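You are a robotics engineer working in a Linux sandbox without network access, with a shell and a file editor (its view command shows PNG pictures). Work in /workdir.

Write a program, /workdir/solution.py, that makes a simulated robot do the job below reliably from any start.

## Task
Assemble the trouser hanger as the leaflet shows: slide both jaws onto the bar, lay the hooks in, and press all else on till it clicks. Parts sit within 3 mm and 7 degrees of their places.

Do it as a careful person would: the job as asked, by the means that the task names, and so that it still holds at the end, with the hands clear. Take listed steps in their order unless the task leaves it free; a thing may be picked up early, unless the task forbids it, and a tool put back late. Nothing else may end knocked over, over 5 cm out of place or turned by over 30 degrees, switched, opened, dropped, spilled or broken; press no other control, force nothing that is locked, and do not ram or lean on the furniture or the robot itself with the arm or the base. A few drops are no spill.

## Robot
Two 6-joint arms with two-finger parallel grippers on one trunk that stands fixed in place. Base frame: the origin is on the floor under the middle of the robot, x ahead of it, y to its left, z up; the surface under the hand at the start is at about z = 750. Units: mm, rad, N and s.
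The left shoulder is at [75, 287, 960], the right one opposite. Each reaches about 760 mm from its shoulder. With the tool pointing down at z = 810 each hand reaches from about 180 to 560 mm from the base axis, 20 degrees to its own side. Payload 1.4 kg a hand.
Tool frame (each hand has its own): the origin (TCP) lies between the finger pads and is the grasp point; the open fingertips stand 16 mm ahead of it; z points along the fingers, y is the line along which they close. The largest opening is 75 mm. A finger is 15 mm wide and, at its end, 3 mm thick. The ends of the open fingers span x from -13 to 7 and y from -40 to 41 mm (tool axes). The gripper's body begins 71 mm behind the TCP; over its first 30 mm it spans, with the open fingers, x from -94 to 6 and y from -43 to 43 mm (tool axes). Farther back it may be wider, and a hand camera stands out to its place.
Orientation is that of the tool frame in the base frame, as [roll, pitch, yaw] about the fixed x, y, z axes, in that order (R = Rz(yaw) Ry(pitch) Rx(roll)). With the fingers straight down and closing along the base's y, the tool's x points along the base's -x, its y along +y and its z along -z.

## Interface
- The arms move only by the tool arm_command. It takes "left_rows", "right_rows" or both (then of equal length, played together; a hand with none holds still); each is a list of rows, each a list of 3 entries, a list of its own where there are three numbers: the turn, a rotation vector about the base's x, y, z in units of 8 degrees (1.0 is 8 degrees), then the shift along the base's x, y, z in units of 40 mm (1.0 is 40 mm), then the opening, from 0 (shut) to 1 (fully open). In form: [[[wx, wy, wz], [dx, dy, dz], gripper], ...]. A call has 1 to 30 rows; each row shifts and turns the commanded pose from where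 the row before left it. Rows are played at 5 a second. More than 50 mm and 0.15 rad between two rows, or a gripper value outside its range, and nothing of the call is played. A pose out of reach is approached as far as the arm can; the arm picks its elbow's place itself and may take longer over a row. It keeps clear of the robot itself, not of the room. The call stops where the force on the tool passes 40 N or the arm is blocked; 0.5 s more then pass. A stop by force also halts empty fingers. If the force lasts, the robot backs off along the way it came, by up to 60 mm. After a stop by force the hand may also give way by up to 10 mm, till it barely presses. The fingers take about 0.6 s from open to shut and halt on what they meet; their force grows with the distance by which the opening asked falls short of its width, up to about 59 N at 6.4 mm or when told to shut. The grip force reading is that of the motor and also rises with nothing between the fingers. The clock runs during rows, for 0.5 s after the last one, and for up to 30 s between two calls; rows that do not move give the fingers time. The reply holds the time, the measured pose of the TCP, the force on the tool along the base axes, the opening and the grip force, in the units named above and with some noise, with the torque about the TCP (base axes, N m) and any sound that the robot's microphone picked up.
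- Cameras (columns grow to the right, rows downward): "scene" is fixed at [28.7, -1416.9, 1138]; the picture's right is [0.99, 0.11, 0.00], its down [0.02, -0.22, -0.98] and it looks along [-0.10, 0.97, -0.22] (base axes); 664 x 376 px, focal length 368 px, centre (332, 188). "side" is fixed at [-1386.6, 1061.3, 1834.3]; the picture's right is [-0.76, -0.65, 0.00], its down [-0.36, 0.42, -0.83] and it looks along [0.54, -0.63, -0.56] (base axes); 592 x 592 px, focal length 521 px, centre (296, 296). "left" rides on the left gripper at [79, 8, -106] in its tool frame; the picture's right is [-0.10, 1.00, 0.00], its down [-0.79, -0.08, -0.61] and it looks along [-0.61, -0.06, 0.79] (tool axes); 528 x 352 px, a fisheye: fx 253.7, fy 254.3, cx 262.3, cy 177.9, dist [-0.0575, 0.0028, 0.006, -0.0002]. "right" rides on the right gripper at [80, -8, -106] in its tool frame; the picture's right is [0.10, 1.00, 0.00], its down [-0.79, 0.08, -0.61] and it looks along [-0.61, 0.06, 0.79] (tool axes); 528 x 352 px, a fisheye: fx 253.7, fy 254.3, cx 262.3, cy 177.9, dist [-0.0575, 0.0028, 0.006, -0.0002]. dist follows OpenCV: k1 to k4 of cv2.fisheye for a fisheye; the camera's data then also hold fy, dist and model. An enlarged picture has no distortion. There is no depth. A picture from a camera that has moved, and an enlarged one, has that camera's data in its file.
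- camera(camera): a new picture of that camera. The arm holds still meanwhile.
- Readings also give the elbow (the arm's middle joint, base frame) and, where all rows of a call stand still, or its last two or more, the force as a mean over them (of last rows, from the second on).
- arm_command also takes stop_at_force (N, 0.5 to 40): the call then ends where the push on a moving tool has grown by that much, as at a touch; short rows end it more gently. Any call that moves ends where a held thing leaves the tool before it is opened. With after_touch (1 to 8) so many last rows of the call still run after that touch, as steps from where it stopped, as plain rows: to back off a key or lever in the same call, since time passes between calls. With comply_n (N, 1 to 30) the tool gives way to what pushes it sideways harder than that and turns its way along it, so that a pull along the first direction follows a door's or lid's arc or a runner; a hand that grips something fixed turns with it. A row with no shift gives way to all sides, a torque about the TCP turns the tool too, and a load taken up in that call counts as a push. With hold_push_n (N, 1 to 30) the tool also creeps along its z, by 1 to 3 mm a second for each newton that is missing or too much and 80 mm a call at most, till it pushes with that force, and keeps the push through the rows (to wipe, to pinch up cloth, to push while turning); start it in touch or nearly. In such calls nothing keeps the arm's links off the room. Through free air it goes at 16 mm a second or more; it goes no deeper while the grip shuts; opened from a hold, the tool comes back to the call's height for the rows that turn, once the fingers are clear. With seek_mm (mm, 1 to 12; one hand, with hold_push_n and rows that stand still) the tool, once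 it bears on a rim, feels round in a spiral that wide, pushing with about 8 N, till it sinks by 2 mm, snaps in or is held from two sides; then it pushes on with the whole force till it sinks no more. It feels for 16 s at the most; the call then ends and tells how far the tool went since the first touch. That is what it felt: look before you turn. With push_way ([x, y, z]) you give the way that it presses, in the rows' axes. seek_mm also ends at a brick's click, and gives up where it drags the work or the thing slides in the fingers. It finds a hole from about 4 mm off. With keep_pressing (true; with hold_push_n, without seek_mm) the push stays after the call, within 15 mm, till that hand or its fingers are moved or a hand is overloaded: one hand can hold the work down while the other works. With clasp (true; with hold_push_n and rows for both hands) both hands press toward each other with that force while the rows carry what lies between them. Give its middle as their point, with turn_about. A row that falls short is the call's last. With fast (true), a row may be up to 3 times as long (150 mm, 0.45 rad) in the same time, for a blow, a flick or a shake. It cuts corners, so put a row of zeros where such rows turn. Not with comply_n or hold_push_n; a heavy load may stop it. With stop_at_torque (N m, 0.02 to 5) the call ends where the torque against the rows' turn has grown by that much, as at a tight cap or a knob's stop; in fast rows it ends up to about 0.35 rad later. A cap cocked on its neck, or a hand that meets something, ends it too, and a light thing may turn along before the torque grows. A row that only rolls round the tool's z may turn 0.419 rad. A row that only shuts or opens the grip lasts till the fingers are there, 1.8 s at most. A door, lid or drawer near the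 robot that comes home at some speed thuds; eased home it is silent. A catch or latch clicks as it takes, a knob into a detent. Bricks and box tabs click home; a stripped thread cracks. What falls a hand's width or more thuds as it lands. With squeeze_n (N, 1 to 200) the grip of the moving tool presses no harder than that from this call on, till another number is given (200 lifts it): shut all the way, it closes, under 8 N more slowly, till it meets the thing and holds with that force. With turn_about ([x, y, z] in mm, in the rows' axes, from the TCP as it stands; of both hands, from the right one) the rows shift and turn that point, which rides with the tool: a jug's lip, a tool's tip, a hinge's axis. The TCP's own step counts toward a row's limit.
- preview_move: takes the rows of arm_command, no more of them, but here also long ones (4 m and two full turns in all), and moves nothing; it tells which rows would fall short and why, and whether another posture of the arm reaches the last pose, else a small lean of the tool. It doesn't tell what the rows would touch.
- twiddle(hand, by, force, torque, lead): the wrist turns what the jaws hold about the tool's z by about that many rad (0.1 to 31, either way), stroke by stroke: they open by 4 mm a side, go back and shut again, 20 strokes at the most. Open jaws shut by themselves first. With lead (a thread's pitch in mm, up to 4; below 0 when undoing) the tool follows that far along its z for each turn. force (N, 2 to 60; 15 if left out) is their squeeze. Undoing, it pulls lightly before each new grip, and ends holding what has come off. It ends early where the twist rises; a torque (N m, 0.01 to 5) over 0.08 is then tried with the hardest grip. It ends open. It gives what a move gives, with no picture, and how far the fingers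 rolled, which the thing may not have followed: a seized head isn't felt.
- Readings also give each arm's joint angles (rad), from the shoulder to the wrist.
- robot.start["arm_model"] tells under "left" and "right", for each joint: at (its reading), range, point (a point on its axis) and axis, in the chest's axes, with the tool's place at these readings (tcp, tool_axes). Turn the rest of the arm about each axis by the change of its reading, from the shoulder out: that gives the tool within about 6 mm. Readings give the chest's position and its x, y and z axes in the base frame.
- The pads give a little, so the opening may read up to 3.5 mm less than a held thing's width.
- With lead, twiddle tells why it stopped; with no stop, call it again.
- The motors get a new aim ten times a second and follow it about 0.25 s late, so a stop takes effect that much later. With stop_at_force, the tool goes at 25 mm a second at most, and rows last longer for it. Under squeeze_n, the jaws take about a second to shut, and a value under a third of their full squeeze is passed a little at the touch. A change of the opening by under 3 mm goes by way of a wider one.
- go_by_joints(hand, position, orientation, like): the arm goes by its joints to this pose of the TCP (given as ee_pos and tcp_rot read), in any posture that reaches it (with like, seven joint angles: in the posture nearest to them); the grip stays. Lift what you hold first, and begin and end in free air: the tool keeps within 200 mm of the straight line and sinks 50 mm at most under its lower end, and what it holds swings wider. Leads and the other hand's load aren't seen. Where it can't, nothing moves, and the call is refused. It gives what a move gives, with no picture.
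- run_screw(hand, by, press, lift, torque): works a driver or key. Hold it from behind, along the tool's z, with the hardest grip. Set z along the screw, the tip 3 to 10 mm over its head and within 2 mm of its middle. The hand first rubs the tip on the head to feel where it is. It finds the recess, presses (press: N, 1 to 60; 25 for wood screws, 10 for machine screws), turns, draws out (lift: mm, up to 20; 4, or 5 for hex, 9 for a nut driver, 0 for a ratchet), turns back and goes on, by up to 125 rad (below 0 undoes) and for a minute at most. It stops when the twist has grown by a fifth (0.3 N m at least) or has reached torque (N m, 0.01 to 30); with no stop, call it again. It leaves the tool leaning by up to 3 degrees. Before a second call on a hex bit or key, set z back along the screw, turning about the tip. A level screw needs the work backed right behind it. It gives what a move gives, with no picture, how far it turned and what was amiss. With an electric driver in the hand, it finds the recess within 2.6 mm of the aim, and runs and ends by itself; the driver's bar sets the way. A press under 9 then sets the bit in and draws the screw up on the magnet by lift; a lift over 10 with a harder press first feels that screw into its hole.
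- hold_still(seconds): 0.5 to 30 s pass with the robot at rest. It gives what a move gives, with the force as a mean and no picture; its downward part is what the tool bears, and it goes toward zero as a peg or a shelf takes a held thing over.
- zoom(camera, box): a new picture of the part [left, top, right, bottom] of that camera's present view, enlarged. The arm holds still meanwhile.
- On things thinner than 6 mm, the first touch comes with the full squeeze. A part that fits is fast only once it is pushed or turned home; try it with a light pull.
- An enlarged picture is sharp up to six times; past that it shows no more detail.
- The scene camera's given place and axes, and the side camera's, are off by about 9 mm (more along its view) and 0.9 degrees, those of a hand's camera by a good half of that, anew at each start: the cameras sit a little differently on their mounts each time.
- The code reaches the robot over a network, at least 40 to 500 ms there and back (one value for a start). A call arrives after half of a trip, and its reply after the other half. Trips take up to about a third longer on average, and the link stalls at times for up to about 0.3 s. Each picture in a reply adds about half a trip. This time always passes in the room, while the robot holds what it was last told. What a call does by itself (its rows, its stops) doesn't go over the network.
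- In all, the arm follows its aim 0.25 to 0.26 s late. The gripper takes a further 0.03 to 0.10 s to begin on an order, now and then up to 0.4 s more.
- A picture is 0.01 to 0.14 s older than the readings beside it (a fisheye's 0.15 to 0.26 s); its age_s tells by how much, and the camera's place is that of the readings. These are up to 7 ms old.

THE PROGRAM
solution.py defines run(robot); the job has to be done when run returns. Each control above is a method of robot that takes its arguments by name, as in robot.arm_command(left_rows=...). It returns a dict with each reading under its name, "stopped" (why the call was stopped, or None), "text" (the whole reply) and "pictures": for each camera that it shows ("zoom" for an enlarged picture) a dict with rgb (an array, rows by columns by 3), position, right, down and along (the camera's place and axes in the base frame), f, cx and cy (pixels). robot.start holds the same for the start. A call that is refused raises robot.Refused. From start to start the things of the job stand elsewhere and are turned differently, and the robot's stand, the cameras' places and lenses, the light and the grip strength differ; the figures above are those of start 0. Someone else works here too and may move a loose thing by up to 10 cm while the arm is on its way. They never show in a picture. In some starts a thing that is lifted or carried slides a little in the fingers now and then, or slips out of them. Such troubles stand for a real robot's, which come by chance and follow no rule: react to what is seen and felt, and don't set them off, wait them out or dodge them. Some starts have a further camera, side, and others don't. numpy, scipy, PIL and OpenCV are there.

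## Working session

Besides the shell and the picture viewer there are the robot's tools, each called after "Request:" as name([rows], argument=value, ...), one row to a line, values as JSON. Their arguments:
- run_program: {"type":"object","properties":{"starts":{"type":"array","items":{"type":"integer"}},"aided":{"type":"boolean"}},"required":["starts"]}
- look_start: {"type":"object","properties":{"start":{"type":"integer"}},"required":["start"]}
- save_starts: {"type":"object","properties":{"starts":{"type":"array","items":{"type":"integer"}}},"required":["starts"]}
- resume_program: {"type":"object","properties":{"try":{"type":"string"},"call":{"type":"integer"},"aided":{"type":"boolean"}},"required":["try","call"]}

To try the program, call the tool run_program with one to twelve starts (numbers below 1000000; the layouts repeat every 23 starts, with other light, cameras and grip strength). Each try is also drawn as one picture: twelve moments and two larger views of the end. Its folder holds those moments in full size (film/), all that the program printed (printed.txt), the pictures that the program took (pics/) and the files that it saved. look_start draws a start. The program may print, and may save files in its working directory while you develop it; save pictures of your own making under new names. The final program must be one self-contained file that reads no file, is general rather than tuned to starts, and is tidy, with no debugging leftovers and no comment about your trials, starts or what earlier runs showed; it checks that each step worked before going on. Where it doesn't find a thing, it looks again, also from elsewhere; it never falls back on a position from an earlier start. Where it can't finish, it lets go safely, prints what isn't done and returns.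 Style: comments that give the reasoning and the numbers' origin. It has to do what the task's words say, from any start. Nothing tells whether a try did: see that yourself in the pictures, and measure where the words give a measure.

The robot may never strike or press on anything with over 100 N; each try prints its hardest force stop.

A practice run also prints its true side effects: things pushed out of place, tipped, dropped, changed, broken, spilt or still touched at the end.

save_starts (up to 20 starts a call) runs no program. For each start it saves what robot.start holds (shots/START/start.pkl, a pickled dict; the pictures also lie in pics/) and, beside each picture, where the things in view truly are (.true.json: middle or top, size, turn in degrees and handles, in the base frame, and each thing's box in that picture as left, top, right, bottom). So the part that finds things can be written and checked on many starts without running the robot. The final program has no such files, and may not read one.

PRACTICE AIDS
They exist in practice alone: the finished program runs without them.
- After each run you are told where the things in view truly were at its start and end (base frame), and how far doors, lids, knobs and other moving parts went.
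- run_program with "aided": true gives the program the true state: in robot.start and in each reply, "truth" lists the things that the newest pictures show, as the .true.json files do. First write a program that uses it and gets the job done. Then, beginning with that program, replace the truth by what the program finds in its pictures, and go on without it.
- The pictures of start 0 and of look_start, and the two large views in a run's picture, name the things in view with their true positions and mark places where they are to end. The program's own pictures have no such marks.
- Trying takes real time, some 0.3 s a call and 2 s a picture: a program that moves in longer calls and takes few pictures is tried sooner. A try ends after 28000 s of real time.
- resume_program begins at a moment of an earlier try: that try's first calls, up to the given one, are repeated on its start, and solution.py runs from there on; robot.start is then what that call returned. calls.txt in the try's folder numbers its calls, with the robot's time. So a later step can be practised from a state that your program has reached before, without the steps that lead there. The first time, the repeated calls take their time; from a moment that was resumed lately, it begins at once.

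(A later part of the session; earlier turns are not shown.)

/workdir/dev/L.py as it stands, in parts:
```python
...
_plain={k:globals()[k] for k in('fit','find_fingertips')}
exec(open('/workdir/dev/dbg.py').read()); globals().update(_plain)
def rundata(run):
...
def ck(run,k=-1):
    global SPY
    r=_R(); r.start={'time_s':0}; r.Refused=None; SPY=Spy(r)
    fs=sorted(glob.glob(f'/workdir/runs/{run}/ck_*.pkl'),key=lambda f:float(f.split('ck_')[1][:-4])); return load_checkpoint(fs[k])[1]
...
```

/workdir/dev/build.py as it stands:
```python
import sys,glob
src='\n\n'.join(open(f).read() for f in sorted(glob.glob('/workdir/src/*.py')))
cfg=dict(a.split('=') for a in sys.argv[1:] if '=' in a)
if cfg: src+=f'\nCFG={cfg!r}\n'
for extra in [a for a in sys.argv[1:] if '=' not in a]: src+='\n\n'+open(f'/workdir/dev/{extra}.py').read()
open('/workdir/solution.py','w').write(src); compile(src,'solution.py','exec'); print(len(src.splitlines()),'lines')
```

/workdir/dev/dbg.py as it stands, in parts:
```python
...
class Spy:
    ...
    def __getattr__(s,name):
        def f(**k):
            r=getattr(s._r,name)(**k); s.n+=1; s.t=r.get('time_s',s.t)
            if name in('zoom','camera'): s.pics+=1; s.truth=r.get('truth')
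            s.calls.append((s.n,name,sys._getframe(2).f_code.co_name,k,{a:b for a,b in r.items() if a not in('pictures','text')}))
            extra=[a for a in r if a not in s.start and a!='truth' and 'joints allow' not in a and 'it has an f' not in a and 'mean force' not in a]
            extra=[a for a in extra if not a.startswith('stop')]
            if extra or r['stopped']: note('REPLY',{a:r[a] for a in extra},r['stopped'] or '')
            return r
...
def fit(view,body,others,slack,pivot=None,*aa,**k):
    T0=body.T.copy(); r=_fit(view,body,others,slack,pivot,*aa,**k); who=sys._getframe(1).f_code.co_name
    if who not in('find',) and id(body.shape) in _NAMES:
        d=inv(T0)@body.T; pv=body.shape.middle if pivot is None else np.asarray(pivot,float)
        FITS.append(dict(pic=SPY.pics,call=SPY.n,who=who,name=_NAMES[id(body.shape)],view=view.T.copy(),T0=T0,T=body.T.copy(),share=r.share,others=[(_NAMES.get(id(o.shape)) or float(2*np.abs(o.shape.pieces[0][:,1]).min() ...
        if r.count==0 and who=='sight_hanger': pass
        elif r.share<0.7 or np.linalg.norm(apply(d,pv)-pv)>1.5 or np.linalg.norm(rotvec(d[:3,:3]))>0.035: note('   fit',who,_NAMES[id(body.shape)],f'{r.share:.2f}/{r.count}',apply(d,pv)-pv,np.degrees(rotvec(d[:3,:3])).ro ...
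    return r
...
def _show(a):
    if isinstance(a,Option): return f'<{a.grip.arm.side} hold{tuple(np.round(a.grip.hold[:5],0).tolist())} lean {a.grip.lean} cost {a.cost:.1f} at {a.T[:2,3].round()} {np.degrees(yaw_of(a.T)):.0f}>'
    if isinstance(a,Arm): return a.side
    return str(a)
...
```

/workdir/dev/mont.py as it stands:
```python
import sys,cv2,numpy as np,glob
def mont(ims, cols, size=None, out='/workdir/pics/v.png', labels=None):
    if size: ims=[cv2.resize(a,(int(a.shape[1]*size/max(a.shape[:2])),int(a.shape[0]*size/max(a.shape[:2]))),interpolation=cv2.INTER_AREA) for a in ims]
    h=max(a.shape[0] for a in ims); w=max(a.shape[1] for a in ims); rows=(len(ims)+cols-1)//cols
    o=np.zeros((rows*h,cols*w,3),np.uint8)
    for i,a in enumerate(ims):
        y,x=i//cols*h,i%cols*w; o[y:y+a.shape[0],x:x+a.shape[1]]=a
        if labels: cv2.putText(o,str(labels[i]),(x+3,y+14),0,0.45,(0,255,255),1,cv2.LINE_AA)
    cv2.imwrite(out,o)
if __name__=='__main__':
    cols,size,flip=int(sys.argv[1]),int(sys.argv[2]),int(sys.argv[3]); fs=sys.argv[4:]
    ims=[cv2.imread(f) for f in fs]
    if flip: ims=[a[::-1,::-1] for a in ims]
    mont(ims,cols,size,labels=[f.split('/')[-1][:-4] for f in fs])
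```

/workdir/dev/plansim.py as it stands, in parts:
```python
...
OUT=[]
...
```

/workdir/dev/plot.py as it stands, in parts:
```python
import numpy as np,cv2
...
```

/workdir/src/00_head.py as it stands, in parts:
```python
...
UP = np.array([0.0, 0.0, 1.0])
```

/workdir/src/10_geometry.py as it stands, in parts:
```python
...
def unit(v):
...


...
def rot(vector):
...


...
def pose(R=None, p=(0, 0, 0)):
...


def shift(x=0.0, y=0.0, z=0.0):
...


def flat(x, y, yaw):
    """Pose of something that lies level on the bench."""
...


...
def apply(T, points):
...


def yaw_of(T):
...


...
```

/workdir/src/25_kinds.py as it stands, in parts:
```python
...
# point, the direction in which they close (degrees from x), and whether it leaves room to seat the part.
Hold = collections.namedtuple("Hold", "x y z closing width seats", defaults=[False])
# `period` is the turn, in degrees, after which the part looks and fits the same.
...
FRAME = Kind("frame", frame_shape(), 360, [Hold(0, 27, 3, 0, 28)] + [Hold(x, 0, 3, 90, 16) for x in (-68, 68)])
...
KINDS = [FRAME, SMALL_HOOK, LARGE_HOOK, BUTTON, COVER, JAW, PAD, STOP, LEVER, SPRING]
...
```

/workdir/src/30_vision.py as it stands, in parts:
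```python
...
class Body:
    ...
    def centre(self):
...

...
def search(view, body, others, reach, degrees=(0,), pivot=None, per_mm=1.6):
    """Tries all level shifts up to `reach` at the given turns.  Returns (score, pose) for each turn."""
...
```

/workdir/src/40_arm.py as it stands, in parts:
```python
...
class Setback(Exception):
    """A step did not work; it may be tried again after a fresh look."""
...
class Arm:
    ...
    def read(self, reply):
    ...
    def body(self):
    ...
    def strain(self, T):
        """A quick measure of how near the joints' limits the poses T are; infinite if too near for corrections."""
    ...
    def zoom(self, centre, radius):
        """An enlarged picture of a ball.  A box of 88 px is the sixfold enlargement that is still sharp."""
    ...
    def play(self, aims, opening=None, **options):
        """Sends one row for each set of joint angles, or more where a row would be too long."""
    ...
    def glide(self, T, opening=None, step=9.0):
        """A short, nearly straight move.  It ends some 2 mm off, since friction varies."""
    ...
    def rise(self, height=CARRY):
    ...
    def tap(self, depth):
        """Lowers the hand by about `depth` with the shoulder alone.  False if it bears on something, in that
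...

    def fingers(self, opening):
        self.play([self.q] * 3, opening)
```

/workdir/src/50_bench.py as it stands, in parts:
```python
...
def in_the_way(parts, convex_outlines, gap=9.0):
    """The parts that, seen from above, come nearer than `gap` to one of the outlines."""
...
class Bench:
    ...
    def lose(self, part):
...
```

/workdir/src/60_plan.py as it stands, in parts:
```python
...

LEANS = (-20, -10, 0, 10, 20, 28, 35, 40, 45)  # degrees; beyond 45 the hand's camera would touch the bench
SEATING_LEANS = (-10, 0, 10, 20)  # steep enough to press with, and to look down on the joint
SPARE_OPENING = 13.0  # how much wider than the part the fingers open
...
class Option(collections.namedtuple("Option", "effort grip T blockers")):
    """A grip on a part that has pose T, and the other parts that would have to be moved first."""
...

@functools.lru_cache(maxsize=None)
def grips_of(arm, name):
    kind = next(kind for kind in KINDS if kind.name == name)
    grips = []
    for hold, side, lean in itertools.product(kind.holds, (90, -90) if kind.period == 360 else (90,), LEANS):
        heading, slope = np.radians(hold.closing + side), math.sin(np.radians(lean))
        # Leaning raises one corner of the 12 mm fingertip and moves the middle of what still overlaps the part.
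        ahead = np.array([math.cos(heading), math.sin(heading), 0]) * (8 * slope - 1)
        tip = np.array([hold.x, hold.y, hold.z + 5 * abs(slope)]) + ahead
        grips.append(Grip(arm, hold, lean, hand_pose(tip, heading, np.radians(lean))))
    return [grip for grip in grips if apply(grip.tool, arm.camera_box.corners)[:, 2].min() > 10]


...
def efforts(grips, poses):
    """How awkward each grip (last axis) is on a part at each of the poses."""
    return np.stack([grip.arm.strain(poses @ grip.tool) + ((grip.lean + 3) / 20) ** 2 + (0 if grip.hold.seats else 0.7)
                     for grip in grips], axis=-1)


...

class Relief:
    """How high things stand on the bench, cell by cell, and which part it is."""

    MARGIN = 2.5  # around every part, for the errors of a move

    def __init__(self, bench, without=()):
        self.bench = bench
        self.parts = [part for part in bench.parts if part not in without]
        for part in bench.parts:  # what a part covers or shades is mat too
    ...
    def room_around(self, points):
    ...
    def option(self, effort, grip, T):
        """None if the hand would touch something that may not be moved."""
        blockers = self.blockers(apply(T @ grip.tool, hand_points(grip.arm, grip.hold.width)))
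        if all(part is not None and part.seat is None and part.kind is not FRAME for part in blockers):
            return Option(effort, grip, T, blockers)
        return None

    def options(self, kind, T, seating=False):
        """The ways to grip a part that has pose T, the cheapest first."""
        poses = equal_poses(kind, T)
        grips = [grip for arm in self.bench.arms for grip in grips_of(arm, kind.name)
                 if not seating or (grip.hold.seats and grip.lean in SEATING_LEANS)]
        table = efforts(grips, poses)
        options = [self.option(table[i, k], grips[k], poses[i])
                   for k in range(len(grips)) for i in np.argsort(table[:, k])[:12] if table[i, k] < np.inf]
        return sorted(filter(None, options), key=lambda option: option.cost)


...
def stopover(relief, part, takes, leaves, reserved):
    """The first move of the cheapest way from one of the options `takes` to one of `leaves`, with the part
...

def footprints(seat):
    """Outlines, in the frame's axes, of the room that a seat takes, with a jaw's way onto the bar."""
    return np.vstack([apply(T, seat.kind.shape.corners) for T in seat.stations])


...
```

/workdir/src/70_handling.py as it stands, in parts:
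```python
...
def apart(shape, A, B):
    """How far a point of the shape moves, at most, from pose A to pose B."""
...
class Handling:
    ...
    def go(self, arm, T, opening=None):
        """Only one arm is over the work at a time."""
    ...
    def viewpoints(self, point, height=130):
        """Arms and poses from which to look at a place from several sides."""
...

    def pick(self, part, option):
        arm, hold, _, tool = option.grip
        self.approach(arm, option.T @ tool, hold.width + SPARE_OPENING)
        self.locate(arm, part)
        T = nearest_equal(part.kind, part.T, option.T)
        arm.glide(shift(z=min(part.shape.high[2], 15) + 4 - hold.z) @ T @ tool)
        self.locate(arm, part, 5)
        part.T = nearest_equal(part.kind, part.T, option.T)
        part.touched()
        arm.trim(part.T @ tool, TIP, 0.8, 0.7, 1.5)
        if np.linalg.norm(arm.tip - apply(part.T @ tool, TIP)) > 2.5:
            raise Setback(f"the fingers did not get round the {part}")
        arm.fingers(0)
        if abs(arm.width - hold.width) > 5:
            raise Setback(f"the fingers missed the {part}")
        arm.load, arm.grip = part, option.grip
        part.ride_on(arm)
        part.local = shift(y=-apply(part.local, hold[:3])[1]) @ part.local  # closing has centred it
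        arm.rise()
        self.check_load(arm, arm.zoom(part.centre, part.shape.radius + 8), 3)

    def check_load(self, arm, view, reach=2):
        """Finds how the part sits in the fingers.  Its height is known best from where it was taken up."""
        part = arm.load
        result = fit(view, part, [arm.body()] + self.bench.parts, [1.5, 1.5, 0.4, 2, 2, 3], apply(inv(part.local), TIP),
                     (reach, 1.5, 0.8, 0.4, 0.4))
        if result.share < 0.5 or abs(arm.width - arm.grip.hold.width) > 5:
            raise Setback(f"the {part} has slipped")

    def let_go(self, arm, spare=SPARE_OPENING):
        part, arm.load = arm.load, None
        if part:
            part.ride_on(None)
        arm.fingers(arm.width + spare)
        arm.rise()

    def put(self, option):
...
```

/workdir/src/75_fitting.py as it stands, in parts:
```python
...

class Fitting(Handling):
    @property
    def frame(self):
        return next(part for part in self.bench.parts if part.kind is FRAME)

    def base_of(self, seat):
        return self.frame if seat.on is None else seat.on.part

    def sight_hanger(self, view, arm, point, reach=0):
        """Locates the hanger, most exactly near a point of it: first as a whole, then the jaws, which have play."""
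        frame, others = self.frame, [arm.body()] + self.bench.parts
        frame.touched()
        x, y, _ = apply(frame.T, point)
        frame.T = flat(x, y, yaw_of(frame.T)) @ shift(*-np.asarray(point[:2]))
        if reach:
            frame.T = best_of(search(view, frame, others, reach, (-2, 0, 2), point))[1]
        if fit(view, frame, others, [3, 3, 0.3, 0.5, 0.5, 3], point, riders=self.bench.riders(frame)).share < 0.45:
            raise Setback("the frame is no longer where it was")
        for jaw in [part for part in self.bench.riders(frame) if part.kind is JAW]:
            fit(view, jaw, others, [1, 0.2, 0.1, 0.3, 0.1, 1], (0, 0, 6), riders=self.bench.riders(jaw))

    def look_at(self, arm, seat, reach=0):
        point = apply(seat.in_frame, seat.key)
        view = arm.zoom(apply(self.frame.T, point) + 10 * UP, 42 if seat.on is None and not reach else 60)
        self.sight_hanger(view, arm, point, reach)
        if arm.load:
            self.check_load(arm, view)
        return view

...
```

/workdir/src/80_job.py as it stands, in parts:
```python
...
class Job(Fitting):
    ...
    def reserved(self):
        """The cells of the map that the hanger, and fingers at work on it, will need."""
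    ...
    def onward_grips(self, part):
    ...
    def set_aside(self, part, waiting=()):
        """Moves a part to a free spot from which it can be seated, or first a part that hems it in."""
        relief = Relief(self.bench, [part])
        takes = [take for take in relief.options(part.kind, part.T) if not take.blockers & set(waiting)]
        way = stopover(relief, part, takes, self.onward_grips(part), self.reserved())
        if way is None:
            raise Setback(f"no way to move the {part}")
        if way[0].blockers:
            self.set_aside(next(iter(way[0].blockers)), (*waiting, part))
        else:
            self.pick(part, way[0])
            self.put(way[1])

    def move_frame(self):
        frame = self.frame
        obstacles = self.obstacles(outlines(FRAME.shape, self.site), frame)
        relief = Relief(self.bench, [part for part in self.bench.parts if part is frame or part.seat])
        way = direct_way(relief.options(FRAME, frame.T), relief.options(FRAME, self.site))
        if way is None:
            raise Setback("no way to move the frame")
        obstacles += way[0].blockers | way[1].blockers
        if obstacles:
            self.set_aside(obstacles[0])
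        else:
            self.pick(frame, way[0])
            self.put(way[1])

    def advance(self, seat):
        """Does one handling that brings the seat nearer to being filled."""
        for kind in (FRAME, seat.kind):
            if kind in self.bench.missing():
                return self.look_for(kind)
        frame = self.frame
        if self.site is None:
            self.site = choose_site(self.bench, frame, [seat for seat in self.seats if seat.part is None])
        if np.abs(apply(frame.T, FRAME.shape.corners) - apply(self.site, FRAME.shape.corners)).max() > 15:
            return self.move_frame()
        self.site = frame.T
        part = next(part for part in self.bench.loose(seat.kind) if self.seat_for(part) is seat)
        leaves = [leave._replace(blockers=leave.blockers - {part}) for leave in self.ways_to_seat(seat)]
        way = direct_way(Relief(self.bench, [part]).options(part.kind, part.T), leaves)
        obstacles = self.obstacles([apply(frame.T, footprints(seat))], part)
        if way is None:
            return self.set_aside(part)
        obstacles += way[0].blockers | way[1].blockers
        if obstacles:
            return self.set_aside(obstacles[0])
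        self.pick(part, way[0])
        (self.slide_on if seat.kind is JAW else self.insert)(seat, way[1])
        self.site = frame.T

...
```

View /workdir/pics/v.png

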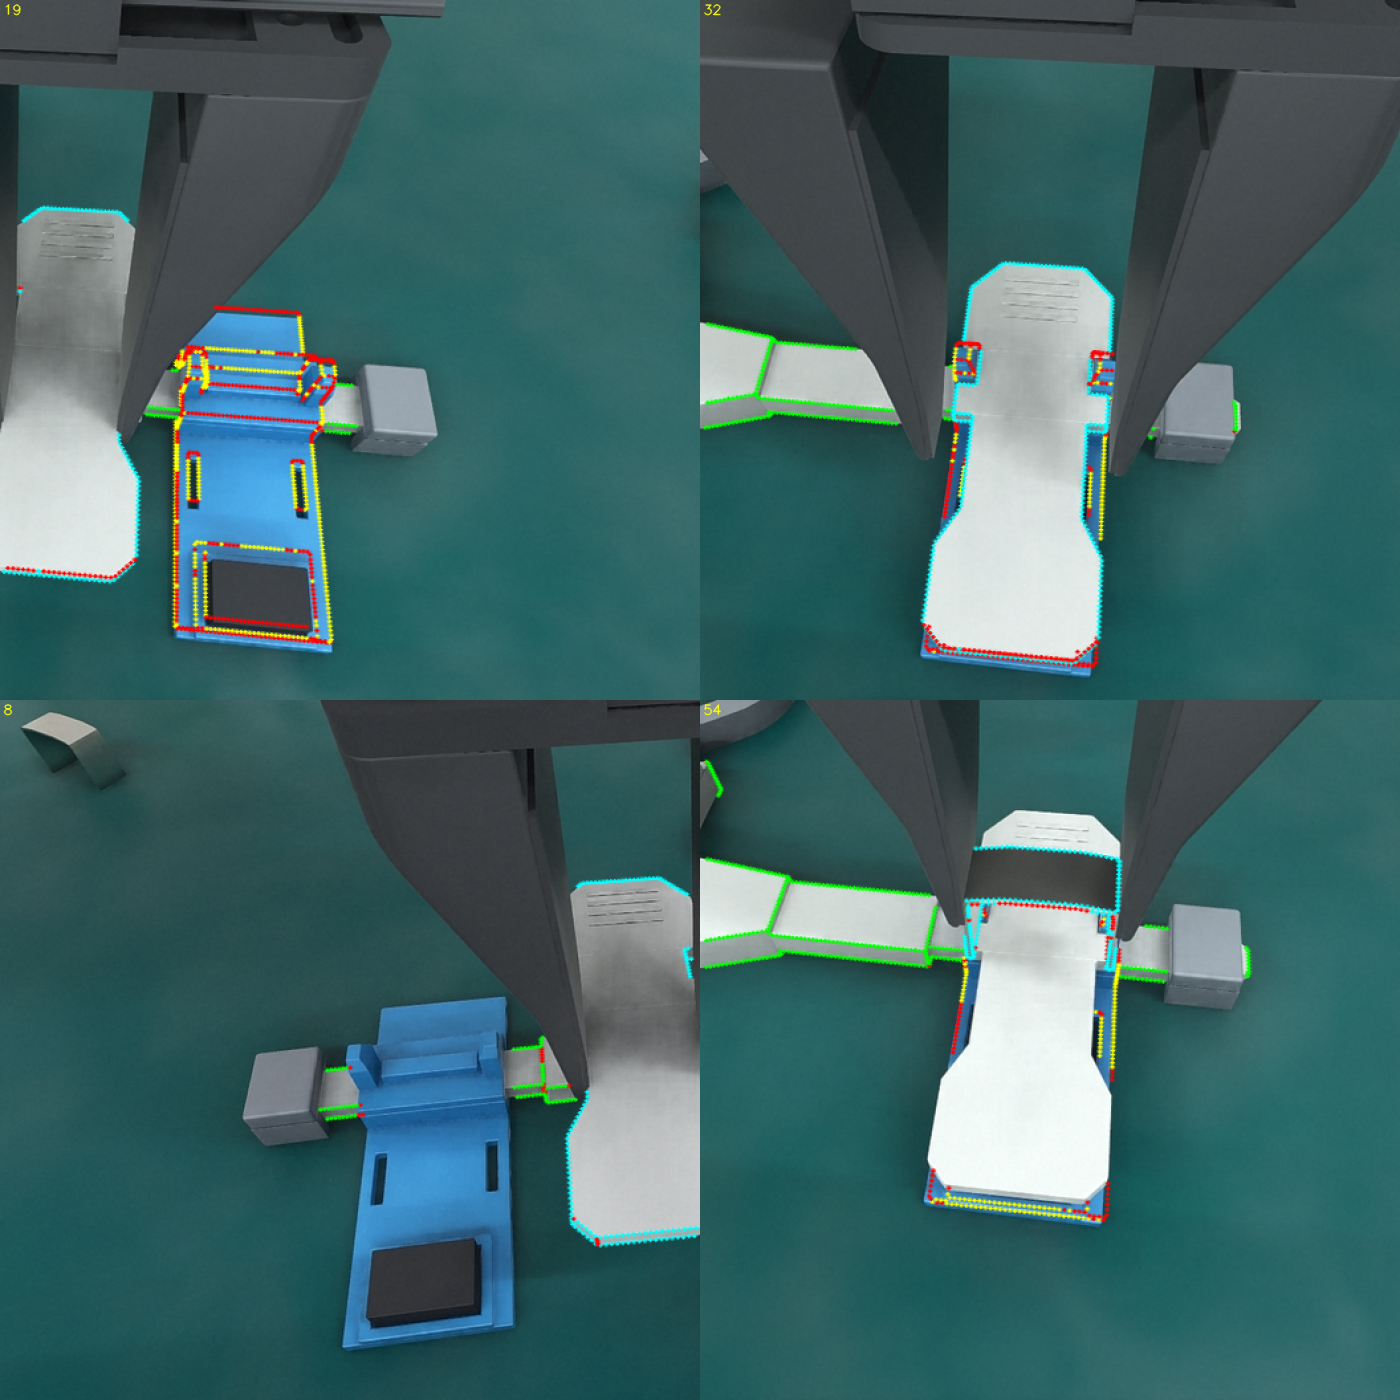

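```bash
cd /workdir; cat dev/plansim.py; cat > /tmp/a.py <<'EOF'
exec(open('/workdir/dev/L.py').read())
allp=[]
for s in range(12):
    j=ck(f'013_start{s}')
    for p in j.bench.parts:
        d=min(np.linalg.norm((p.centre-a.kin.shoulder)[:2]) for a in j.arms)
        allp.append(p.centre[:2])
        o=Relief(j.bench,[p]).options(p.kind,p.T)
        if d>560 or not o or o[0].cost>3.5: print(s,str(p),p.centre[:2].round(),round(np.degrees(yaw_of(p.T))),'d',round(d),'r',round(np.linalg.norm(p.centre[:2])),len(o),_show(o[0]) if o else None)
allp=np.array(allp); print(allp.min(0),allp.max(0), np.sort(np.linalg.norm(allp,axis=1))[[0,1,2,-5,-4,-3,-2,-1]])
EOF
OMP_NUM_THREADS=1 python3 /tmp/a.py
```

```text
exec(open('/workdir/dev/L.py').read())
note=lambda *a:None
Job.advance=_advance
OUT=[]
def pick(self,part,o): self.held=part; OUT.append(f'{o.grip.arm.side[0].upper()}:{part}@{o.grip.lean}')
def put(self,o): self.held.T=o.T; OUT[-1]+=f'>({o.T[0,3]:.0f},{o.T[1,3]:.0f},{np.degrees(yaw_of(o.T)):.0f})'
def ins(self,seat,o): p=self.held; p.T=self.frame.T@seat.in_frame; p.ride_on(self.base_of(seat)); p.seat=seat; seat.part=p; OUT[-1]+='!'
Job.pick=pick; Job.put=put; Job.insert=Job.slide_on=ins
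ims=[]
for run in sys.argv[1:]:
    j=ck(run,0); j.bench.weed(); OUT.clear(); t0=time.time()
    r=Relief(j.bench); im=np.dstack([np.clip(r.height*10,0,255),r.mat*90,(r.owner>=0)*255]).astype(np.uint8)
    try:
        for seat in j.seats:
            for _ in range(12):
                if seat.part is None: j.advance(seat)
            if seat.part is None: raise Setback('loop '+str(seat))
    except Setback as e: OUT.append('SETBACK '+str(e))
    if j.site is not None:
        for o in outlines(FRAME.shape,j.site)+[apply(j.site,footprints(s)) for s in j.seats]: cv2.polylines(im,[cv2.convexHull(np.stack(j.bench.cells(o)[::-1],1).astype(np.int32))],True,(0,255,255))
    ims.append(im[450:50:-1,::-1])
    print(run,len(j.bench.parts),len(OUT),f'{time.time()-t0:.0f}s',' '.join(OUT))
mont(ims,3,440)
0 end stop [649.  21.] 112 d 652 r 649 1 <right hold(0, 0, 5, 0, 16) lean 45 cost 7.6 at [649.  21.] -68>
0 spring [ 613. -107.] 156 d 585 r 622 6 <right hold(0, 0, 12, 0, 29) lean 35 cost 4.2 at [ 613. -107.] -24>
0 button [ 628. -204.] 12 d 576 r 660 33 <right hold(0.0, 0.0, 4.0, 0.0, 22.0) lean 28 cost 2.8 at [ 628. -204.] -78>
1 large hook [606. 117.] 91 d 576 r 617 52 <left hold(12.0, 109.0, 3.0, 60.0, 8.0) lean -10 cost 1.6 at [671. 118.] 91>
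1 neck cover [718. 246.] 39 d 660 r 759 0 None
1 end stop [ 624. -106.] 58 d 597 r 633 5 <right hold(0, 0, 5, 90, 20) lean 35 cost 4.2 at [ 624. -106.] -122>
1 pad [ 677. -273.] 76 d 618 r 730 3 <right hold(0.0, 0.0, 3.0, 0.0, 22.0) lean 35 cost 4.2 at [ 677. -273.] -104>
1 spring [ 664. -168.] 51 d 618 r 685 2 <right hold(0, 0, 10, 90, 12) lean 40 cost 6.0 at [ 664. -168.] -129>
2 large hook [570.  35.] 68 d 575 r 571 64 <left hold(0, 88, 3, 0, 56) lean 20 cost 1.8 at [630.  11.] 68>
3 spring [555. -36.] 9 d 561 r 556 12 <right hold(0, 0, 10, 90, 12) lean 20 cost 3.0 at [555. -36.] -171>
3 end stop [620. 248.] 8 d 563 r 668 5 <left hold(0, 0, 5, 90, 20) lean 20 cost 2.0 at [620. 248.] -172>
3 end stop [ 591. -112.] 54 d 563 r 602 9 <right hold(0, 0, 5, 90, 20) lean 28 cost 2.8 at [ 591. -112.] -126>
3 spring [618.  26.] 4 d 622 r 618 3 <left hold(0, 0, 10, 90, 12) lean 40 cost 5.8 at [618.  26.] -176>
3 pad [566.  30.] 171 d 574 r 567 8 <left hold(0.0, 0.0, 2.0, 90.0, 14.0) lean 28 cost 3.5 at [566.  30.] 171>
4 small hook [534.   2.] -158 d 560 r 534 25 <left hold(0, -46, 3, 0, 36) lean 20 cost 1.8 at [545. -24.] -158>
4 large hook [640. 163.] 86 d 596 r 661 35 <left hold(12.0, 109.0, 3.0, 60.0, 8.0) lean -10 cost 2.1 at [705. 158.] 86>
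4 neck cover [696. -45.] 11 d 686 r 698 0 None
4 button [ 668. -148.] 10 d 627 r 684 14 <right hold(0.0, 0.0, 4.0, 0.0, 22.0) lean 35 cost 4.3 at [ 668. -148.] -80>
5 small hook [580. -66.] -6 d 570 r 583 17 <right hold(0, -46, 3, 0, 36) lean -20 cost 2.1 at [582. -38.] -6>
5 large hook [698. -56.] -157 d 683 r 700 0 None
5 neck cover [648. 142.] 88 d 609 r 663 3 <left hold(0.0, 0.0, 4.0, 0.0, 35.0) lean 35 cost 4.0 at [648. 142.] -92>
5 pad [ 649. -294.] 33 d 589 r 713 6 <right hold(0.0, 0.0, 2.0, 90.0, 14.0) lean 28 cost 3.9 at [ 649. -294.] -147>
7 large hook [595.  67.] 67 d 583 r 598 44 <left hold(0, 88, 3, 0, 56) lean 20 cost 2.0 at [655.  42.] 67>
7 small hook [ 649. -179.] 3 d 602 r 673 3 <right hold(0, -46, 3, -36, 36) lean 35 cost 5.5 at [ 648. -151.] 3>
7 pad [678. 211.] 32 d 624 r 710 1 <left hold(0.0, 0.0, 2.0, 90.0, 14.0) lean 45 cost 7.0 at [678. 211.] -148>
8 large hook [614.  31.] 86 d 616 r 615 34 <left hold(0, 88, 3, 0, 56) lean 28 cost 3.4 at [679.  27.] 86>
8 small hook [629. -76.] 89 d 612 r 633 7 <right hold(0, -10, 3, 0, 14) lean 28 cost 4.0 at [601. -75.] 89>
8 spring [ 631. -272.] 157 d 572 r 688 7 <right hold(0, 0, 12, 0, 29) lean -20 cost 2.3 at [ 631. -272.] 157>
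9 small hook [618. -92.] 146 d 595 r 624 13 <right hold(0, -10, 3, 0, 14) lean 28 cost 3.7 at [ 602. -116.] 146>
10 neck cover [661. 202.] 13 d 609 r 691 3 <left hold(0.0, 0.0, 4.0, 90.0, 27.0) lean 35 cost 4.8 at [661. 202.] -167>
10 spring [627. 128.] 58 d 593 r 640 4 <left hold(0, 0, 12, 0, 29) lean 28 cost 3.1 at [627. 128.] -122>
11 large hook [619.   7.] 49 d 631 r 619 25 <left hold(0, 88, 3, 0, 56) lean 35 cost 4.0 at [668. -35.] 49>
11 spring [ 647. -128.] 142 d 612 r 660 3 <right hold(0, 0, 12, 0, 29) lean 35 cost 4.8 at [ 647. -128.] -38>
[ 244.19 -472.69] [718.15 426.44] [255.62 288.49 307.56 712.88 718.82 729.94 741.39 759.05]
```

```bash
cd /workdir; python3 - <<'EOF'
import re
def sub(f,a,b):
    s=open(f).read(); assert s.count(a)==1,(f,a,s.count(a)); open(f,'w').write(s.replace(a,b))
f='src/60_plan.py'
sub(f,'''LEANS = (-20, -10, 0, 10, 20, 28, 35, 40, 45)  # degrees; beyond 45 the hand's camera would touch the bench''',
'''LEANS = (-20, -10, 0, 10, 20, 28, 35, 40)  # degrees; leaning adds reach
FAR_LEANS = (35, 40, 44, 47, 50)  # beyond 50 the hand's camera would touch the bench''')
sub(f,'''def grips_of(arm, name):
    kind = next(kind for kind in KINDS if kind.name == name)
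    grips = []
    for hold, side, lean in itertools.product(kind.holds, (90, -90) if kind.period == 360 else (90,), LEANS):
''','''def grips_of(arm, name, far=False):
    """At the end of its reach the hand can hardly turn, so there it has to take a part askew."""
    kind = next(kind for kind in KINDS if kind.name == name)
    holds = [askew(hold, degrees) for hold in kind.holds for degrees in range(-45, 46, 9)] if far else kind.holds
    sides = (90, -90) if kind.period == 360 else (90,)
    grips = []
    for hold, side, lean in itertools.product(holds, sides, FAR_LEANS if far else LEANS):
''')
sub(f,'''@functools.lru_cache(maxsize=None)
def grips_of''','''def askew(hold, degrees):
    """A hold with the fingers turned against the faces; they overlap the part by up to 20 mm."""
    turn = np.radians(abs(degrees))
    width = min((hold.width + 20 * math.sin(turn)) / math.cos(turn), 75 - SPARE_OPENING)
    return hold._replace(closing=hold.closing + degrees, width=round(width), askew=abs(degrees))


@functools.lru_cache(maxsize=None)
def grips_of''')
sub(f,"[:, 2].min() > 10]","[:, 2].min() > 7]")
sub(f,'''    return np.stack([grip.arm.strain(poses @ grip.tool) + ((grip.lean + 3) / 20) ** 2 + (0 if grip.hold.seats else 0.7)
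                     for grip in grips], axis=-1)''','''    return np.stack([grip.arm.strain(poses @ grip.tool) + ((grip.lean + 3) / 20) ** 2 + (grip.hold.askew / 20) ** 2
                     + (0 if grip.hold.seats else 0.7) for grip in grips], axis=-1)''')
sub(f,'''        if all(part is not None and part.seat is None and part.kind is not FRAME for part in blockers):
            return Option(effort, grip, T, blockers)
        return None

    def options(self, kind, T, seating=False):''','''        return Option(effort, grip, T, blockers) if all(map(movable, blockers)) else None

    def options(self, kind, T, seating=False, far=False):''')
sub(f,"grips_of(arm, kind.name)\n                 if not seating","grips_of(arm, kind.name, far)\n                 if not seating")
sub(f,'''class Relief:''','''def movable(part):
    return part is not None and part.seat is None and part.kind is not FRAME


class Relief:''')
sub(f,'''def footprints(seat):''','''def way_in(relief, part):
    """How to draw a far part 60 mm nearer over the mat: the options at both ends, or None."""
    ways = []
    for take in relief.options(part.kind, part.T, far=True)[:8]:
        inward = unit((take.grip.arm.kin.shoulder - part.centre) * [1, 1, 0])
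        for turn in (0, 0.4, -0.4, 0.8, -0.8):
            poses = [shift(*rot(turn * UP) @ inward * way) @ take.T for way in (0, 20, 40, 60)]
            legs = [relief.option(0, take.grip, T) for T in poses]
            swept = in_the_way(relief.parts, [np.vstack([apply(T, part.shape.corners) for T in poses])])
            effort = take.grip.arm.strain(poses[-1] @ take.grip.tool) + abs(turn)
            if all(legs) and all(map(movable, swept)) and effort < np.inf:
                ways.append((take, Option(effort, take.grip, poses[-1], set(swept).union(*(o.blockers for o in legs)))))
    return min(ways, key=lambda way: way[0].cost + way[1].cost, default=None)


def spot_near(relief, part, option):
    """The free spot nearest to an option's at which its grip can put the part down, or None."""
    for x, y in sorted(itertools.product(range(-180, 181, 15), repeat=2), key=np.linalg.norm):
        T = shift(x, y) @ option.T
        if relief.room_around(apply(T, part.shape.points)) > 4 and option.grip.arm.strain(T @ option.grip.tool) < np.inf:
            spot = relief.option(0, option.grip, T)
            if spot and not spot.blockers:
                return spot
    return None


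def footprints(seat):''')
f='src/25_kinds.py'
sub(f,'"x y z closing width seats", defaults=[False])','"x y z closing width seats askew", defaults=[False, 0])')
f='src/40_arm.py'
sub(f,'''    def fingers(self, opening):
        self.play([self.q] * 3, opening)''','''    def fingers(self, opening, **options):
        self.play([self.q] * 3, opening, **options)''')
f='src/70_handling.py'
sub(f,'''    def pick(self, part, option):
        arm, hold, _, tool = option.grip
''','''    def straddle(self, part, option):
        """Brings the open fingers down on both sides of a part."""
        arm, hold, _, tool = option.grip
''')
sub(f,'''            raise Setback(f"the fingers did not get round the {part}")
        arm.fingers(0)
''','''            raise Setback(f"the fingers did not get round the {part}")

    def draw_in(self, part, take, leave):
        """A part that is held askew sits badly, so it is held gently and kept just over the mat."""
        arm = take.grip.arm
        self.straddle(part, take)
        step = leave.T[:3, 3] - take.T[:3, 3]
        part.T = shift(*step) @ part.T
        self.bench.lose(part)  # it may turn, and has to be found anew
        try:
            arm.fingers(0, squeeze_n=10)
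            end = shift(*step) @ arm.T
            arm.glide(shift(z=3) @ end, step=5)
            while arm.T[2, 3] > end[2, 3] + 0.5 and arm.tap(2):
                pass
        finally:
            arm.fingers(take.grip.hold.width + SPARE_OPENING, squeeze_n=200)
        arm.rise()

    def pick(self, part, option):
        arm, hold = option.grip[:2]
        self.straddle(part, option)
        arm.fingers(0)
''')
sub(f,"arm.load, arm.grip = part, option.grip","arm.load, arm.take = part, option")
sub(f,"arm.grip.hold.width","arm.take.grip.hold.width")
f='src/75_fitting.py'
sub(f,'''            fit(view, jaw, others, [1, 0.2''','''            x, y, _ = jaw.local[:3, 3]  # the bar leaves it 0.6 mm to either side
            jaw.local = pose(rot(yaw_of(jaw.local) * UP), (x, np.clip(y, -0.6, 0.6), 0))
            fit(view, jaw, others, [1, 0.2''')
sub(f,'''            raise Setback("the frame is no longer where it was")
''','''            self.frame_astray = True
            raise Setback("the frame is no longer where it was")
''')
sub(f,'''    def look_at(self, arm, seat''','''    def find_hanger(self):
        """Looks for the frame with all that is on it, whose patch in a picture is no longer that of one part."""
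        frame = self.frame
        before, riders = frame.T, self.bench.riders(frame)
        for arm, T in self.viewpoints(frame.centre, 170):
            self.go(arm, T, 75)
            view, others = arm.zoom(before[:3, 3], 300), [arm.body()] + riders
            guesses = []
            for turn in np.radians(range(-60, 61, 4)):
                frame.T = flat(*before[:2, 3], yaw_of(before) + turn)
                guesses += search(view, frame, others, 115, per_mm=0.4)
            for _, frame.T in sorted(guesses, key=lambda guess: -guess[0])[:3]:
                if fit(view, frame, others, [20, 20, 4, 1, 1, 6], None, (9, 7, 5, 3, 2, 1.5, 1, 0.6), riders).share > 0.6:
                    self.frame_astray = False
                    return
            frame.T = before
        raise Setback("the frame is not to be found")

    def look_at(self, arm, seat''')
sub(f,'''class Fitting(Handling):
''','''class Fitting(Handling):
    frame_astray = False

''')
f='src/80_job.py'
sub(f,'''        way = stopover(relief, part, takes, self.onward_grips(part), self.reserved())
        if way is None:
            raise Setback(f"no way to move the {part}")
        if way[0].blockers:
            self.set_aside(next(iter(way[0].blockers)), (*waiting, part))
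        else:
            self.pick(part, way[0])
            self.put(way[1])
''','''        lifted = stopover(relief, part, takes, self.onward_grips(part), self.reserved())
        way = lifted or way_in(relief, part)
        if way is None or (way[0].blockers | way[1].blockers) & set(waiting):
            raise Setback(f"no way to move the {part}")
        if way[0].blockers | way[1].blockers:
            self.set_aside(next(iter(way[0].blockers | way[1].blockers)), (*waiting, part))
        elif lifted:
            self.pick(part, way[0])
            self.put(way[1])
        else:
            self.draw_in(part, *way)
''')
sub(f,'''        frame = self.frame
        if self.site is None:''','''        if self.frame_astray:
            return self.find_hanger()
        frame = self.frame
        if self.site is None:''')
sub(f,'''        if np.abs(apply(frame.T, FRAME.shape.corners) - apply(self.site, FRAME.shape.corners)).max() > 15:''','''        if apart(frame.shape, frame.T, self.site) > 18:''')
sub(f,'''                arm.rise()
                way = stopover(Relief(self.bench, [part]), part, [Option(0, arm.grip, part.T, set())],
                               self.onward_grips(part), self.reserved())
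                self.put(way[1])
''','''                self.put(spot_near(Relief(self.bench, [part] + self.bench.riders(part)), part, arm.take) or arm.take)
''')
sub('dev/dbg.py',"'drag',","'draw_in','find_hanger',")
sub('dev/dbg.py',"if not a.startswith('stop')]","if not a.startswith('stop') and a!='taken']")
sub('dev/plansim.py',"Job.pick=pick;","""def dr(self,p,a,b): p.T=b.T; OUT.append(f'DRAG {a.grip.arm.side[0]}:{p}@{a.grip.lean}/{a.grip.hold.askew}')
Job.draw_in=dr; Job.pick=pick;""")
EOF
cat > dev/ed.py <<'EOF'
def sub(f,a,b):
    f=f if '/' in f else [g for g in __import__('glob').glob(f'/workdir/src/{f}*.py')][0]
    s=open(f).read(); assert s.count(a)==1,(f,a[:80],s.count(a)); open(f,'w').write(s.replace(a,b))
EOF
export OMP_NUM_THREADS=1; (python3 dev/plansim.py 013_start{0,1,3,7,8} > /tmp/p1 &  python3 dev/plansim.py 013_start{4,5,6,9,10,11} > /tmp/p2; wait); cat /tmp/p1 /tmp/p2
```

```text
013_start0 15 12 6s DRAG r:jaw@35/0 DRAG l:jaw@35/0 L:frame@-10>(320,0,-90) DRAG r:small hook@35/0 DRAG r:small hook@35/9 DRAG l:small hook@35/0 DRAG r:jaw@35/0 L:small hook@0! DRAG l:large hook@35/9 DRAG l:large hook@35/9 DRAG l:large hook@35/18 SETBACK no way to move the large hook
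013_start1 15 17 9s DRAG l:jaw@35/0 R:frame@10>(410,-35,-100) DRAG l:jaw@35/0 R:small hook@0! DRAG l:large hook@35/0 DRAG l:large hook@35/0 DRAG r:jaw@35/0 DRAG r:jaw@35/0 DRAG l:large hook@35/0 DRAG l:large hook@35/0 DRAG l:large hook@35/0 DRAG r:large hook@35/0 DRAG r:large hook@35/0 DRAG r:large hook@35/0 DRAG r:large hook@35/0 DRAG r:large hook@35/9 SETBACK loop large hook
013_start3 15 34 7s R:frame@0>(380,0,-80) R:small hook@0! DRAG r:large hook@35/0 R:large hook@10! R:button@0! L:neck cover@0! DRAG r:pad@35/0 DRAG r:pad@35/0 L:jaw@0! DRAG r:jaw@35/0 DRAG r:jaw@35/0 DRAG r:jaw@35/0 DRAG r:jaw@35/0 DRAG r:jaw@35/0 DRAG r:jaw@35/9 DRAG l:jaw@47/9 DRAG l:jaw@40/0 DRAG l:jaw@35/0 DRAG l:lever@35/9 DRAG l:lever@35/0 R:jaw@-10! L:pad@0! DRAG l:pad@35/0 L:pad@10! L:end stop@20! DRAG r:end stop@35/0 R:end stop@10! L:lever@0! L:lever@-10! DRAG l:spring@35/9 DRAG l:spring@35/0 L:spring@0! DRAG r:spring@35/9 R:spring@0!
013_start7 15 22 10s R:frame@0>(350,-35,-90) DRAG r:small hook@35/9 DRAG r:spring@35/0 DRAG r:small hook@35/0 DRAG l:end stop@35/0 R:small hook@0! DRAG l:large hook@35/0 DRAG l:large hook@35/0 DRAG l:large hook@35/0 DRAG l:neck cover@35/0 DRAG l:large hook@35/0 DRAG r:neck cover@35/9 DRAG l:large hook@35/0 DRAG l:large hook@35/0 DRAG r:large hook@35/0 R:large hook@0! R:button@0! R:neck cover@0! DRAG r:jaw@35/0 DRAG r:jaw@35/0 DRAG r:jaw@35/0 SETBACK no way to move the jaw
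013_start8 15 13 7s DRAG r:lever@35/0 DRAG l:lever@35/0 R:frame@0>(350,35,-90) DRAG r:small hook@35/0 DRAG r:end stop@35/0 DRAG r:small hook@35/0 DRAG r:end stop@35/0 DRAG r:small hook@35/0 DRAG r:small hook@35/0 DRAG l:small hook@35/9 DRAG l:small hook@35/0 DRAG r:small hook@35/0 SETBACK loop small hook
013_start4 15 27 7s R:frame@-10>(380,-35,-90) L:small hook@20! DRAG l:large hook@35/0 DRAG l:large hook@35/0 DRAG l:large hook@35/0 DRAG l:large hook@35/0 DRAG l:large hook@35/0 DRAG l:large hook@35/0 DRAG r:large hook@35/0 DRAG r:large hook@35/0 R:large hook@0! DRAG r:button@35/0 R:button@20! DRAG r:neck cover@50/0 DRAG r:neck cover@35/0 DRAG r:neck cover@35/0 R:neck cover@0! L:jaw@0! R:jaw@10! L:pad@0! R:pad@0! L:end stop@0! R:end stop@0! L:lever@0! R:lever@0! L:spring@0! R:spring@0!
013_start5 15 25 7s DRAG r:jaw@35/0 DRAG r:jaw@35/0 R:frame@0>(410,-35,-100) DRAG r:small hook@35/9 R:small hook@0! DRAG r:large hook@47/9 DRAG r:large hook@35/0 DRAG r:large hook@35/0 R:large hook@10! R:button@0! DRAG l:neck cover@35/0 L:neck cover@20! DRAG l:jaw@35/0 DRAG l:jaw@35/0 DRAG l:jaw@35/0 DRAG r:jaw@35/0 DRAG r:jaw@35/0 DRAG r:jaw@35/9 DRAG r:jaw@35/9 DRAG r:jaw@35/9 DRAG l:jaw@35/0 DRAG r:jaw@35/9 DRAG l:jaw@35/0 DRAG r:jaw@35/9 SETBACK loop jaw on the left
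013_start6 15 6 5s DRAG l:small hook@35/0 DRAG l:pad@35/0 R:frame@0>(320,-35,-90) L:small hook@0! DRAG l:end stop@35/9 SETBACK no way to move the end stop
013_start9 15 24 6s DRAG r:small hook@35/9 DRAG r:small hook@35/0 DRAG r:small hook@35/0 R:small hook@-10! DRAG r:spring@35/0 L:large hook@10! R:button@0! L:neck cover@0! DRAG l:jaw@35/0 DRAG r:jaw@35/0 DRAG r:jaw@35/9 R:jaw@-10! R:jaw@-10! L:pad@-10! R:pad@0! L:end stop@0! R:end stop@20! DRAG l:lever@35/9 DRAG l:lever@35/9 DRAG l:lever@35/9 L:lever@0! R:lever@0! L:spring@0! R:spring@0!
013_start10 15 24 6s L:frame@0>(380,35,90) DRAG r:small hook@35/0 DRAG r:small hook@35/0 DRAG r:small hook@35/0 DRAG r:small hook@35/0 DRAG r:small hook@35/0 DRAG r:small hook@35/0 R:small hook@10! L:large hook@20! R:button@0! DRAG l:neck cover@35/0 L:neck cover@-10! DRAG l:pad@35/0 R:jaw@0! L:jaw@0! R:pad@0! L:pad@0! R:end stop@0! L:end stop@0! R:lever@0! L:lever@-10! R:spring@0! DRAG l:spring@35/0 L:spring@20!
013_start11 15 32 11s L:frame@0>(410,35,-80) DRAG l:small hook@35/0 R:small hook@0! DRAG l:large hook@35/0 DRAG l:large hook@35/0 DRAG l:large hook@35/0 DRAG l:large hook@35/0 DRAG l:large hook@35/0 DRAG l:large hook@35/0 DRAG l:large hook@35/0 DRAG l:large hook@35/0 DRAG r:large hook@35/0 DRAG r:large hook@35/9 R:large hook@20! R:button@0! L:neck cover@0! DRAG r:spring@35/0 L:jaw@0! DRAG r:jaw@35/0 DRAG r:lever@35/9 DRAG r:lever@35/9 R:jaw@0! L:pad@10! R:pad@0! L:end stop@0! R:end stop@0! DRAG l:lever@35/9 L:lever@-10! R:lever@0! L:spring@0! DRAG r:spring@35/9 R:spring@20!
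```

```bash
cd /workdir; python3 - <<'EOF'
exec(open('dev/ed.py').read())
sub('60',"def grips_of(arm, name, far=False):","def grips_of(arm, name, far):")
sub('60',"grips_of(arm, kind.name)\n","grips_of(arm, kind.name, False)\n")
EOF
export OMP_NUM_THREADS=1; (python3 dev/plansim.py 013_start{0,1,3,7,8} > /tmp/p1 &  python3 dev/plansim.py 013_start{4,5,6,9,10,11} > /tmp/p2; wait); cat /tmp/p1 /tmp/p2 | sed 's/[LR]:[a-z ]*@-\?[012]*0!/./g'
```

```text
013_start0 15 24 4s L:jaw@0>(425,109,180) L:frame@-10>(320,0,-90) R:small hook@0>(386,-101,30) . L:large hook@0>(383,343,30) . R:button@28>(425,-100,-15) . . . R:jaw@0>(525,-291,180) . . . . DRAG r:end stop@47/0 R:end stop@35>(425,-100,-30) . . R:lever@0>(375,-259,0) . . R:spring@35>(425,-125,-120) .
013_start1 15 24 4s R:jaw@0>(350,-309,0) R:frame@10>(410,-35,-100) . L:large hook@-10>(368,317,-60) . . DRAG l:neck cover@47/18 L:neck cover@35>(475,-150,-150) . L:lever@0>(517,86,150) . R:end stop@0>(450,-225,120) . . R:pad@35>(475,-150,-120) . R:end stop@35>(475,25,-120) . . . . . R:spring@40>(475,-175,-150) .
013_start3 15 23 4s R:frame@0>(380,0,-80) . R:large hook@-10>(467,-93,-150) . . . L:pad@0>(350,250,-120) . R:jaw@0>(450,-291,180) R:lever@0>(325,-259,0) . . L:pad@28>(300,-75,60) . . R:end stop@28>(500,-150,150) . . . L:spring@40>(450,100,120) . R:spring@20>(500,-100,-150) .
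013_start7 15 21 4s R:frame@0>(350,-35,-90) R:small hook@35>(450,-97,0) R:end stop@0>(300,-100,-90) . L:large hook@20>(532,17,60) . . . R:jaw@20>(425,84,180) . . DRAG l:pad@40/18 L:pad@28>(425,150,-60) . . . . . . . .
013_start8 15 20 4s L:lever@0>(425,159,180) R:frame@0>(350,35,-90) R:small hook@28>(436,-51,30) . L:large hook@28>(550,210,0) . . . . R:pad@0>(300,-25,-90) . . . . . . . . R:spring@-20>(425,-175,-150) .
013_start4 15 19 3s R:frame@-10>(380,-35,-90) . L:large hook@-10>(468,67,-60) . R:button@35>(450,-125,-105) . DRAG r:neck cover@50/0 R:neck cover@35>(450,-125,-90) . . . . . . . . . . .
013_start5 15 24 4s R:jaw@0>(391,-300,-90) R:frame@0>(410,-35,-100) R:small hook@-20>(475,-122,0) . DRAG r:large hook@47/9 R:large hook@35>(467,-93,-150) . . L:neck cover@35>(475,-150,-150) . L:jaw@0>(500,234,180) . . . R:pad@28>(475,-200,180) . . . L:lever@0>(375,284,180) . R:lever@0>(425,-341,180) . . .
013_start6 15 20 4s L:small hook@0>(400,97,180) L:pad@0>(275,25,-90) R:frame@0>(320,-35,-90) . R:spring@0>(400,-100,0) . . . . R:jaw@0>(325,-309,0) . . . . . . R:lever@10>(467,-161,30) . . .
013_start9 15 18 4s R:small hook@28>(436,1,150) . R:spring@0>(400,-125,0) . . . L:jaw@0>(292,186,150) . . . . . . L:lever@0>(325,316,0) . . . .
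013_start10 15 19 4s L:frame@0>(380,35,90) R:small hook@20>(489,24,-30) . . . L:neck cover@35>(500,150,150) . R:pad@0>(475,-100,-90) . . . . . . . . . L:spring@28>(500,175,-60) .
013_start11 15 22 4s L:frame@0>(410,35,-80) R:small hook@0>(314,-99,-150) . L:large hook@28>(442,93,-30) . . . L:spring@0>(350,275,-120) . R:jaw@20>(575,-241,180) R:lever@0>(391,-225,-90) . . . . . L:lever@-20>(475,209,180) . . . R:spring@35>(500,-200,-120) .
```

```bash
cd /workdir; python3 dev/build.py dbg; cat > dev/names.py <<'EOF'
import ast,builtins,sys
src=open('/workdir/solution.py').read(); t=ast.parse(src)
defined=set(dir(builtins)); attrs=set(); used=set(); usedattr=set()
for n in ast.walk(t):
    if isinstance(n,(ast.FunctionDef,ast.ClassDef)): defined.add(n.name); attrs.add(n.name)
    elif isinstance(n,ast.Name): (used if isinstance(n.ctx,ast.Load) else defined).add(n.id)
    elif isinstance(n,ast.arg): defined.add(n.arg)
    elif isinstance(n,ast.alias): defined.add((n.asname or n.name).split('.')[0])
    elif isinstance(n,ast.ExceptHandler) and n.name: defined.add(n.name)
    elif isinstance(n,ast.Attribute): (usedattr if isinstance(n.ctx,ast.Load) else attrs).add(n.attr)
print('undefined',used-defined); print('unused',(defined|attrs)-used-usedattr-set(dir(builtins)))
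import symtable
def walk(s):
    for c in s.get_children(): yield c; yield from walk(c)
top=symtable.symtable(src,'s','exec'); G={x.get_name() for x in top.get_symbols() if x.is_assigned() or x.is_imported() or x.is_namespace()}|set(dir(builtins))
print('bad globals',{(s.get_name(),x.get_name()) for s in walk(top) for x in s.get_symbols() if x.is_global() and x.get_name() not in G})
print('long',[i+1 for i,l in enumerate(src.split('# ---- development')[0].splitlines()) if len(l)>120])
EOF
python3 dev/names.py
```

```text
2048 lines
undefined set()
unused {'__getattr__', 'json', '__str__', '_', 'persistent_id', 'run', 'os', 'persistent_load', '_TN', 'truth'}
bad globals set()
long [600, 1395, 1661, 1687, 1793]
```

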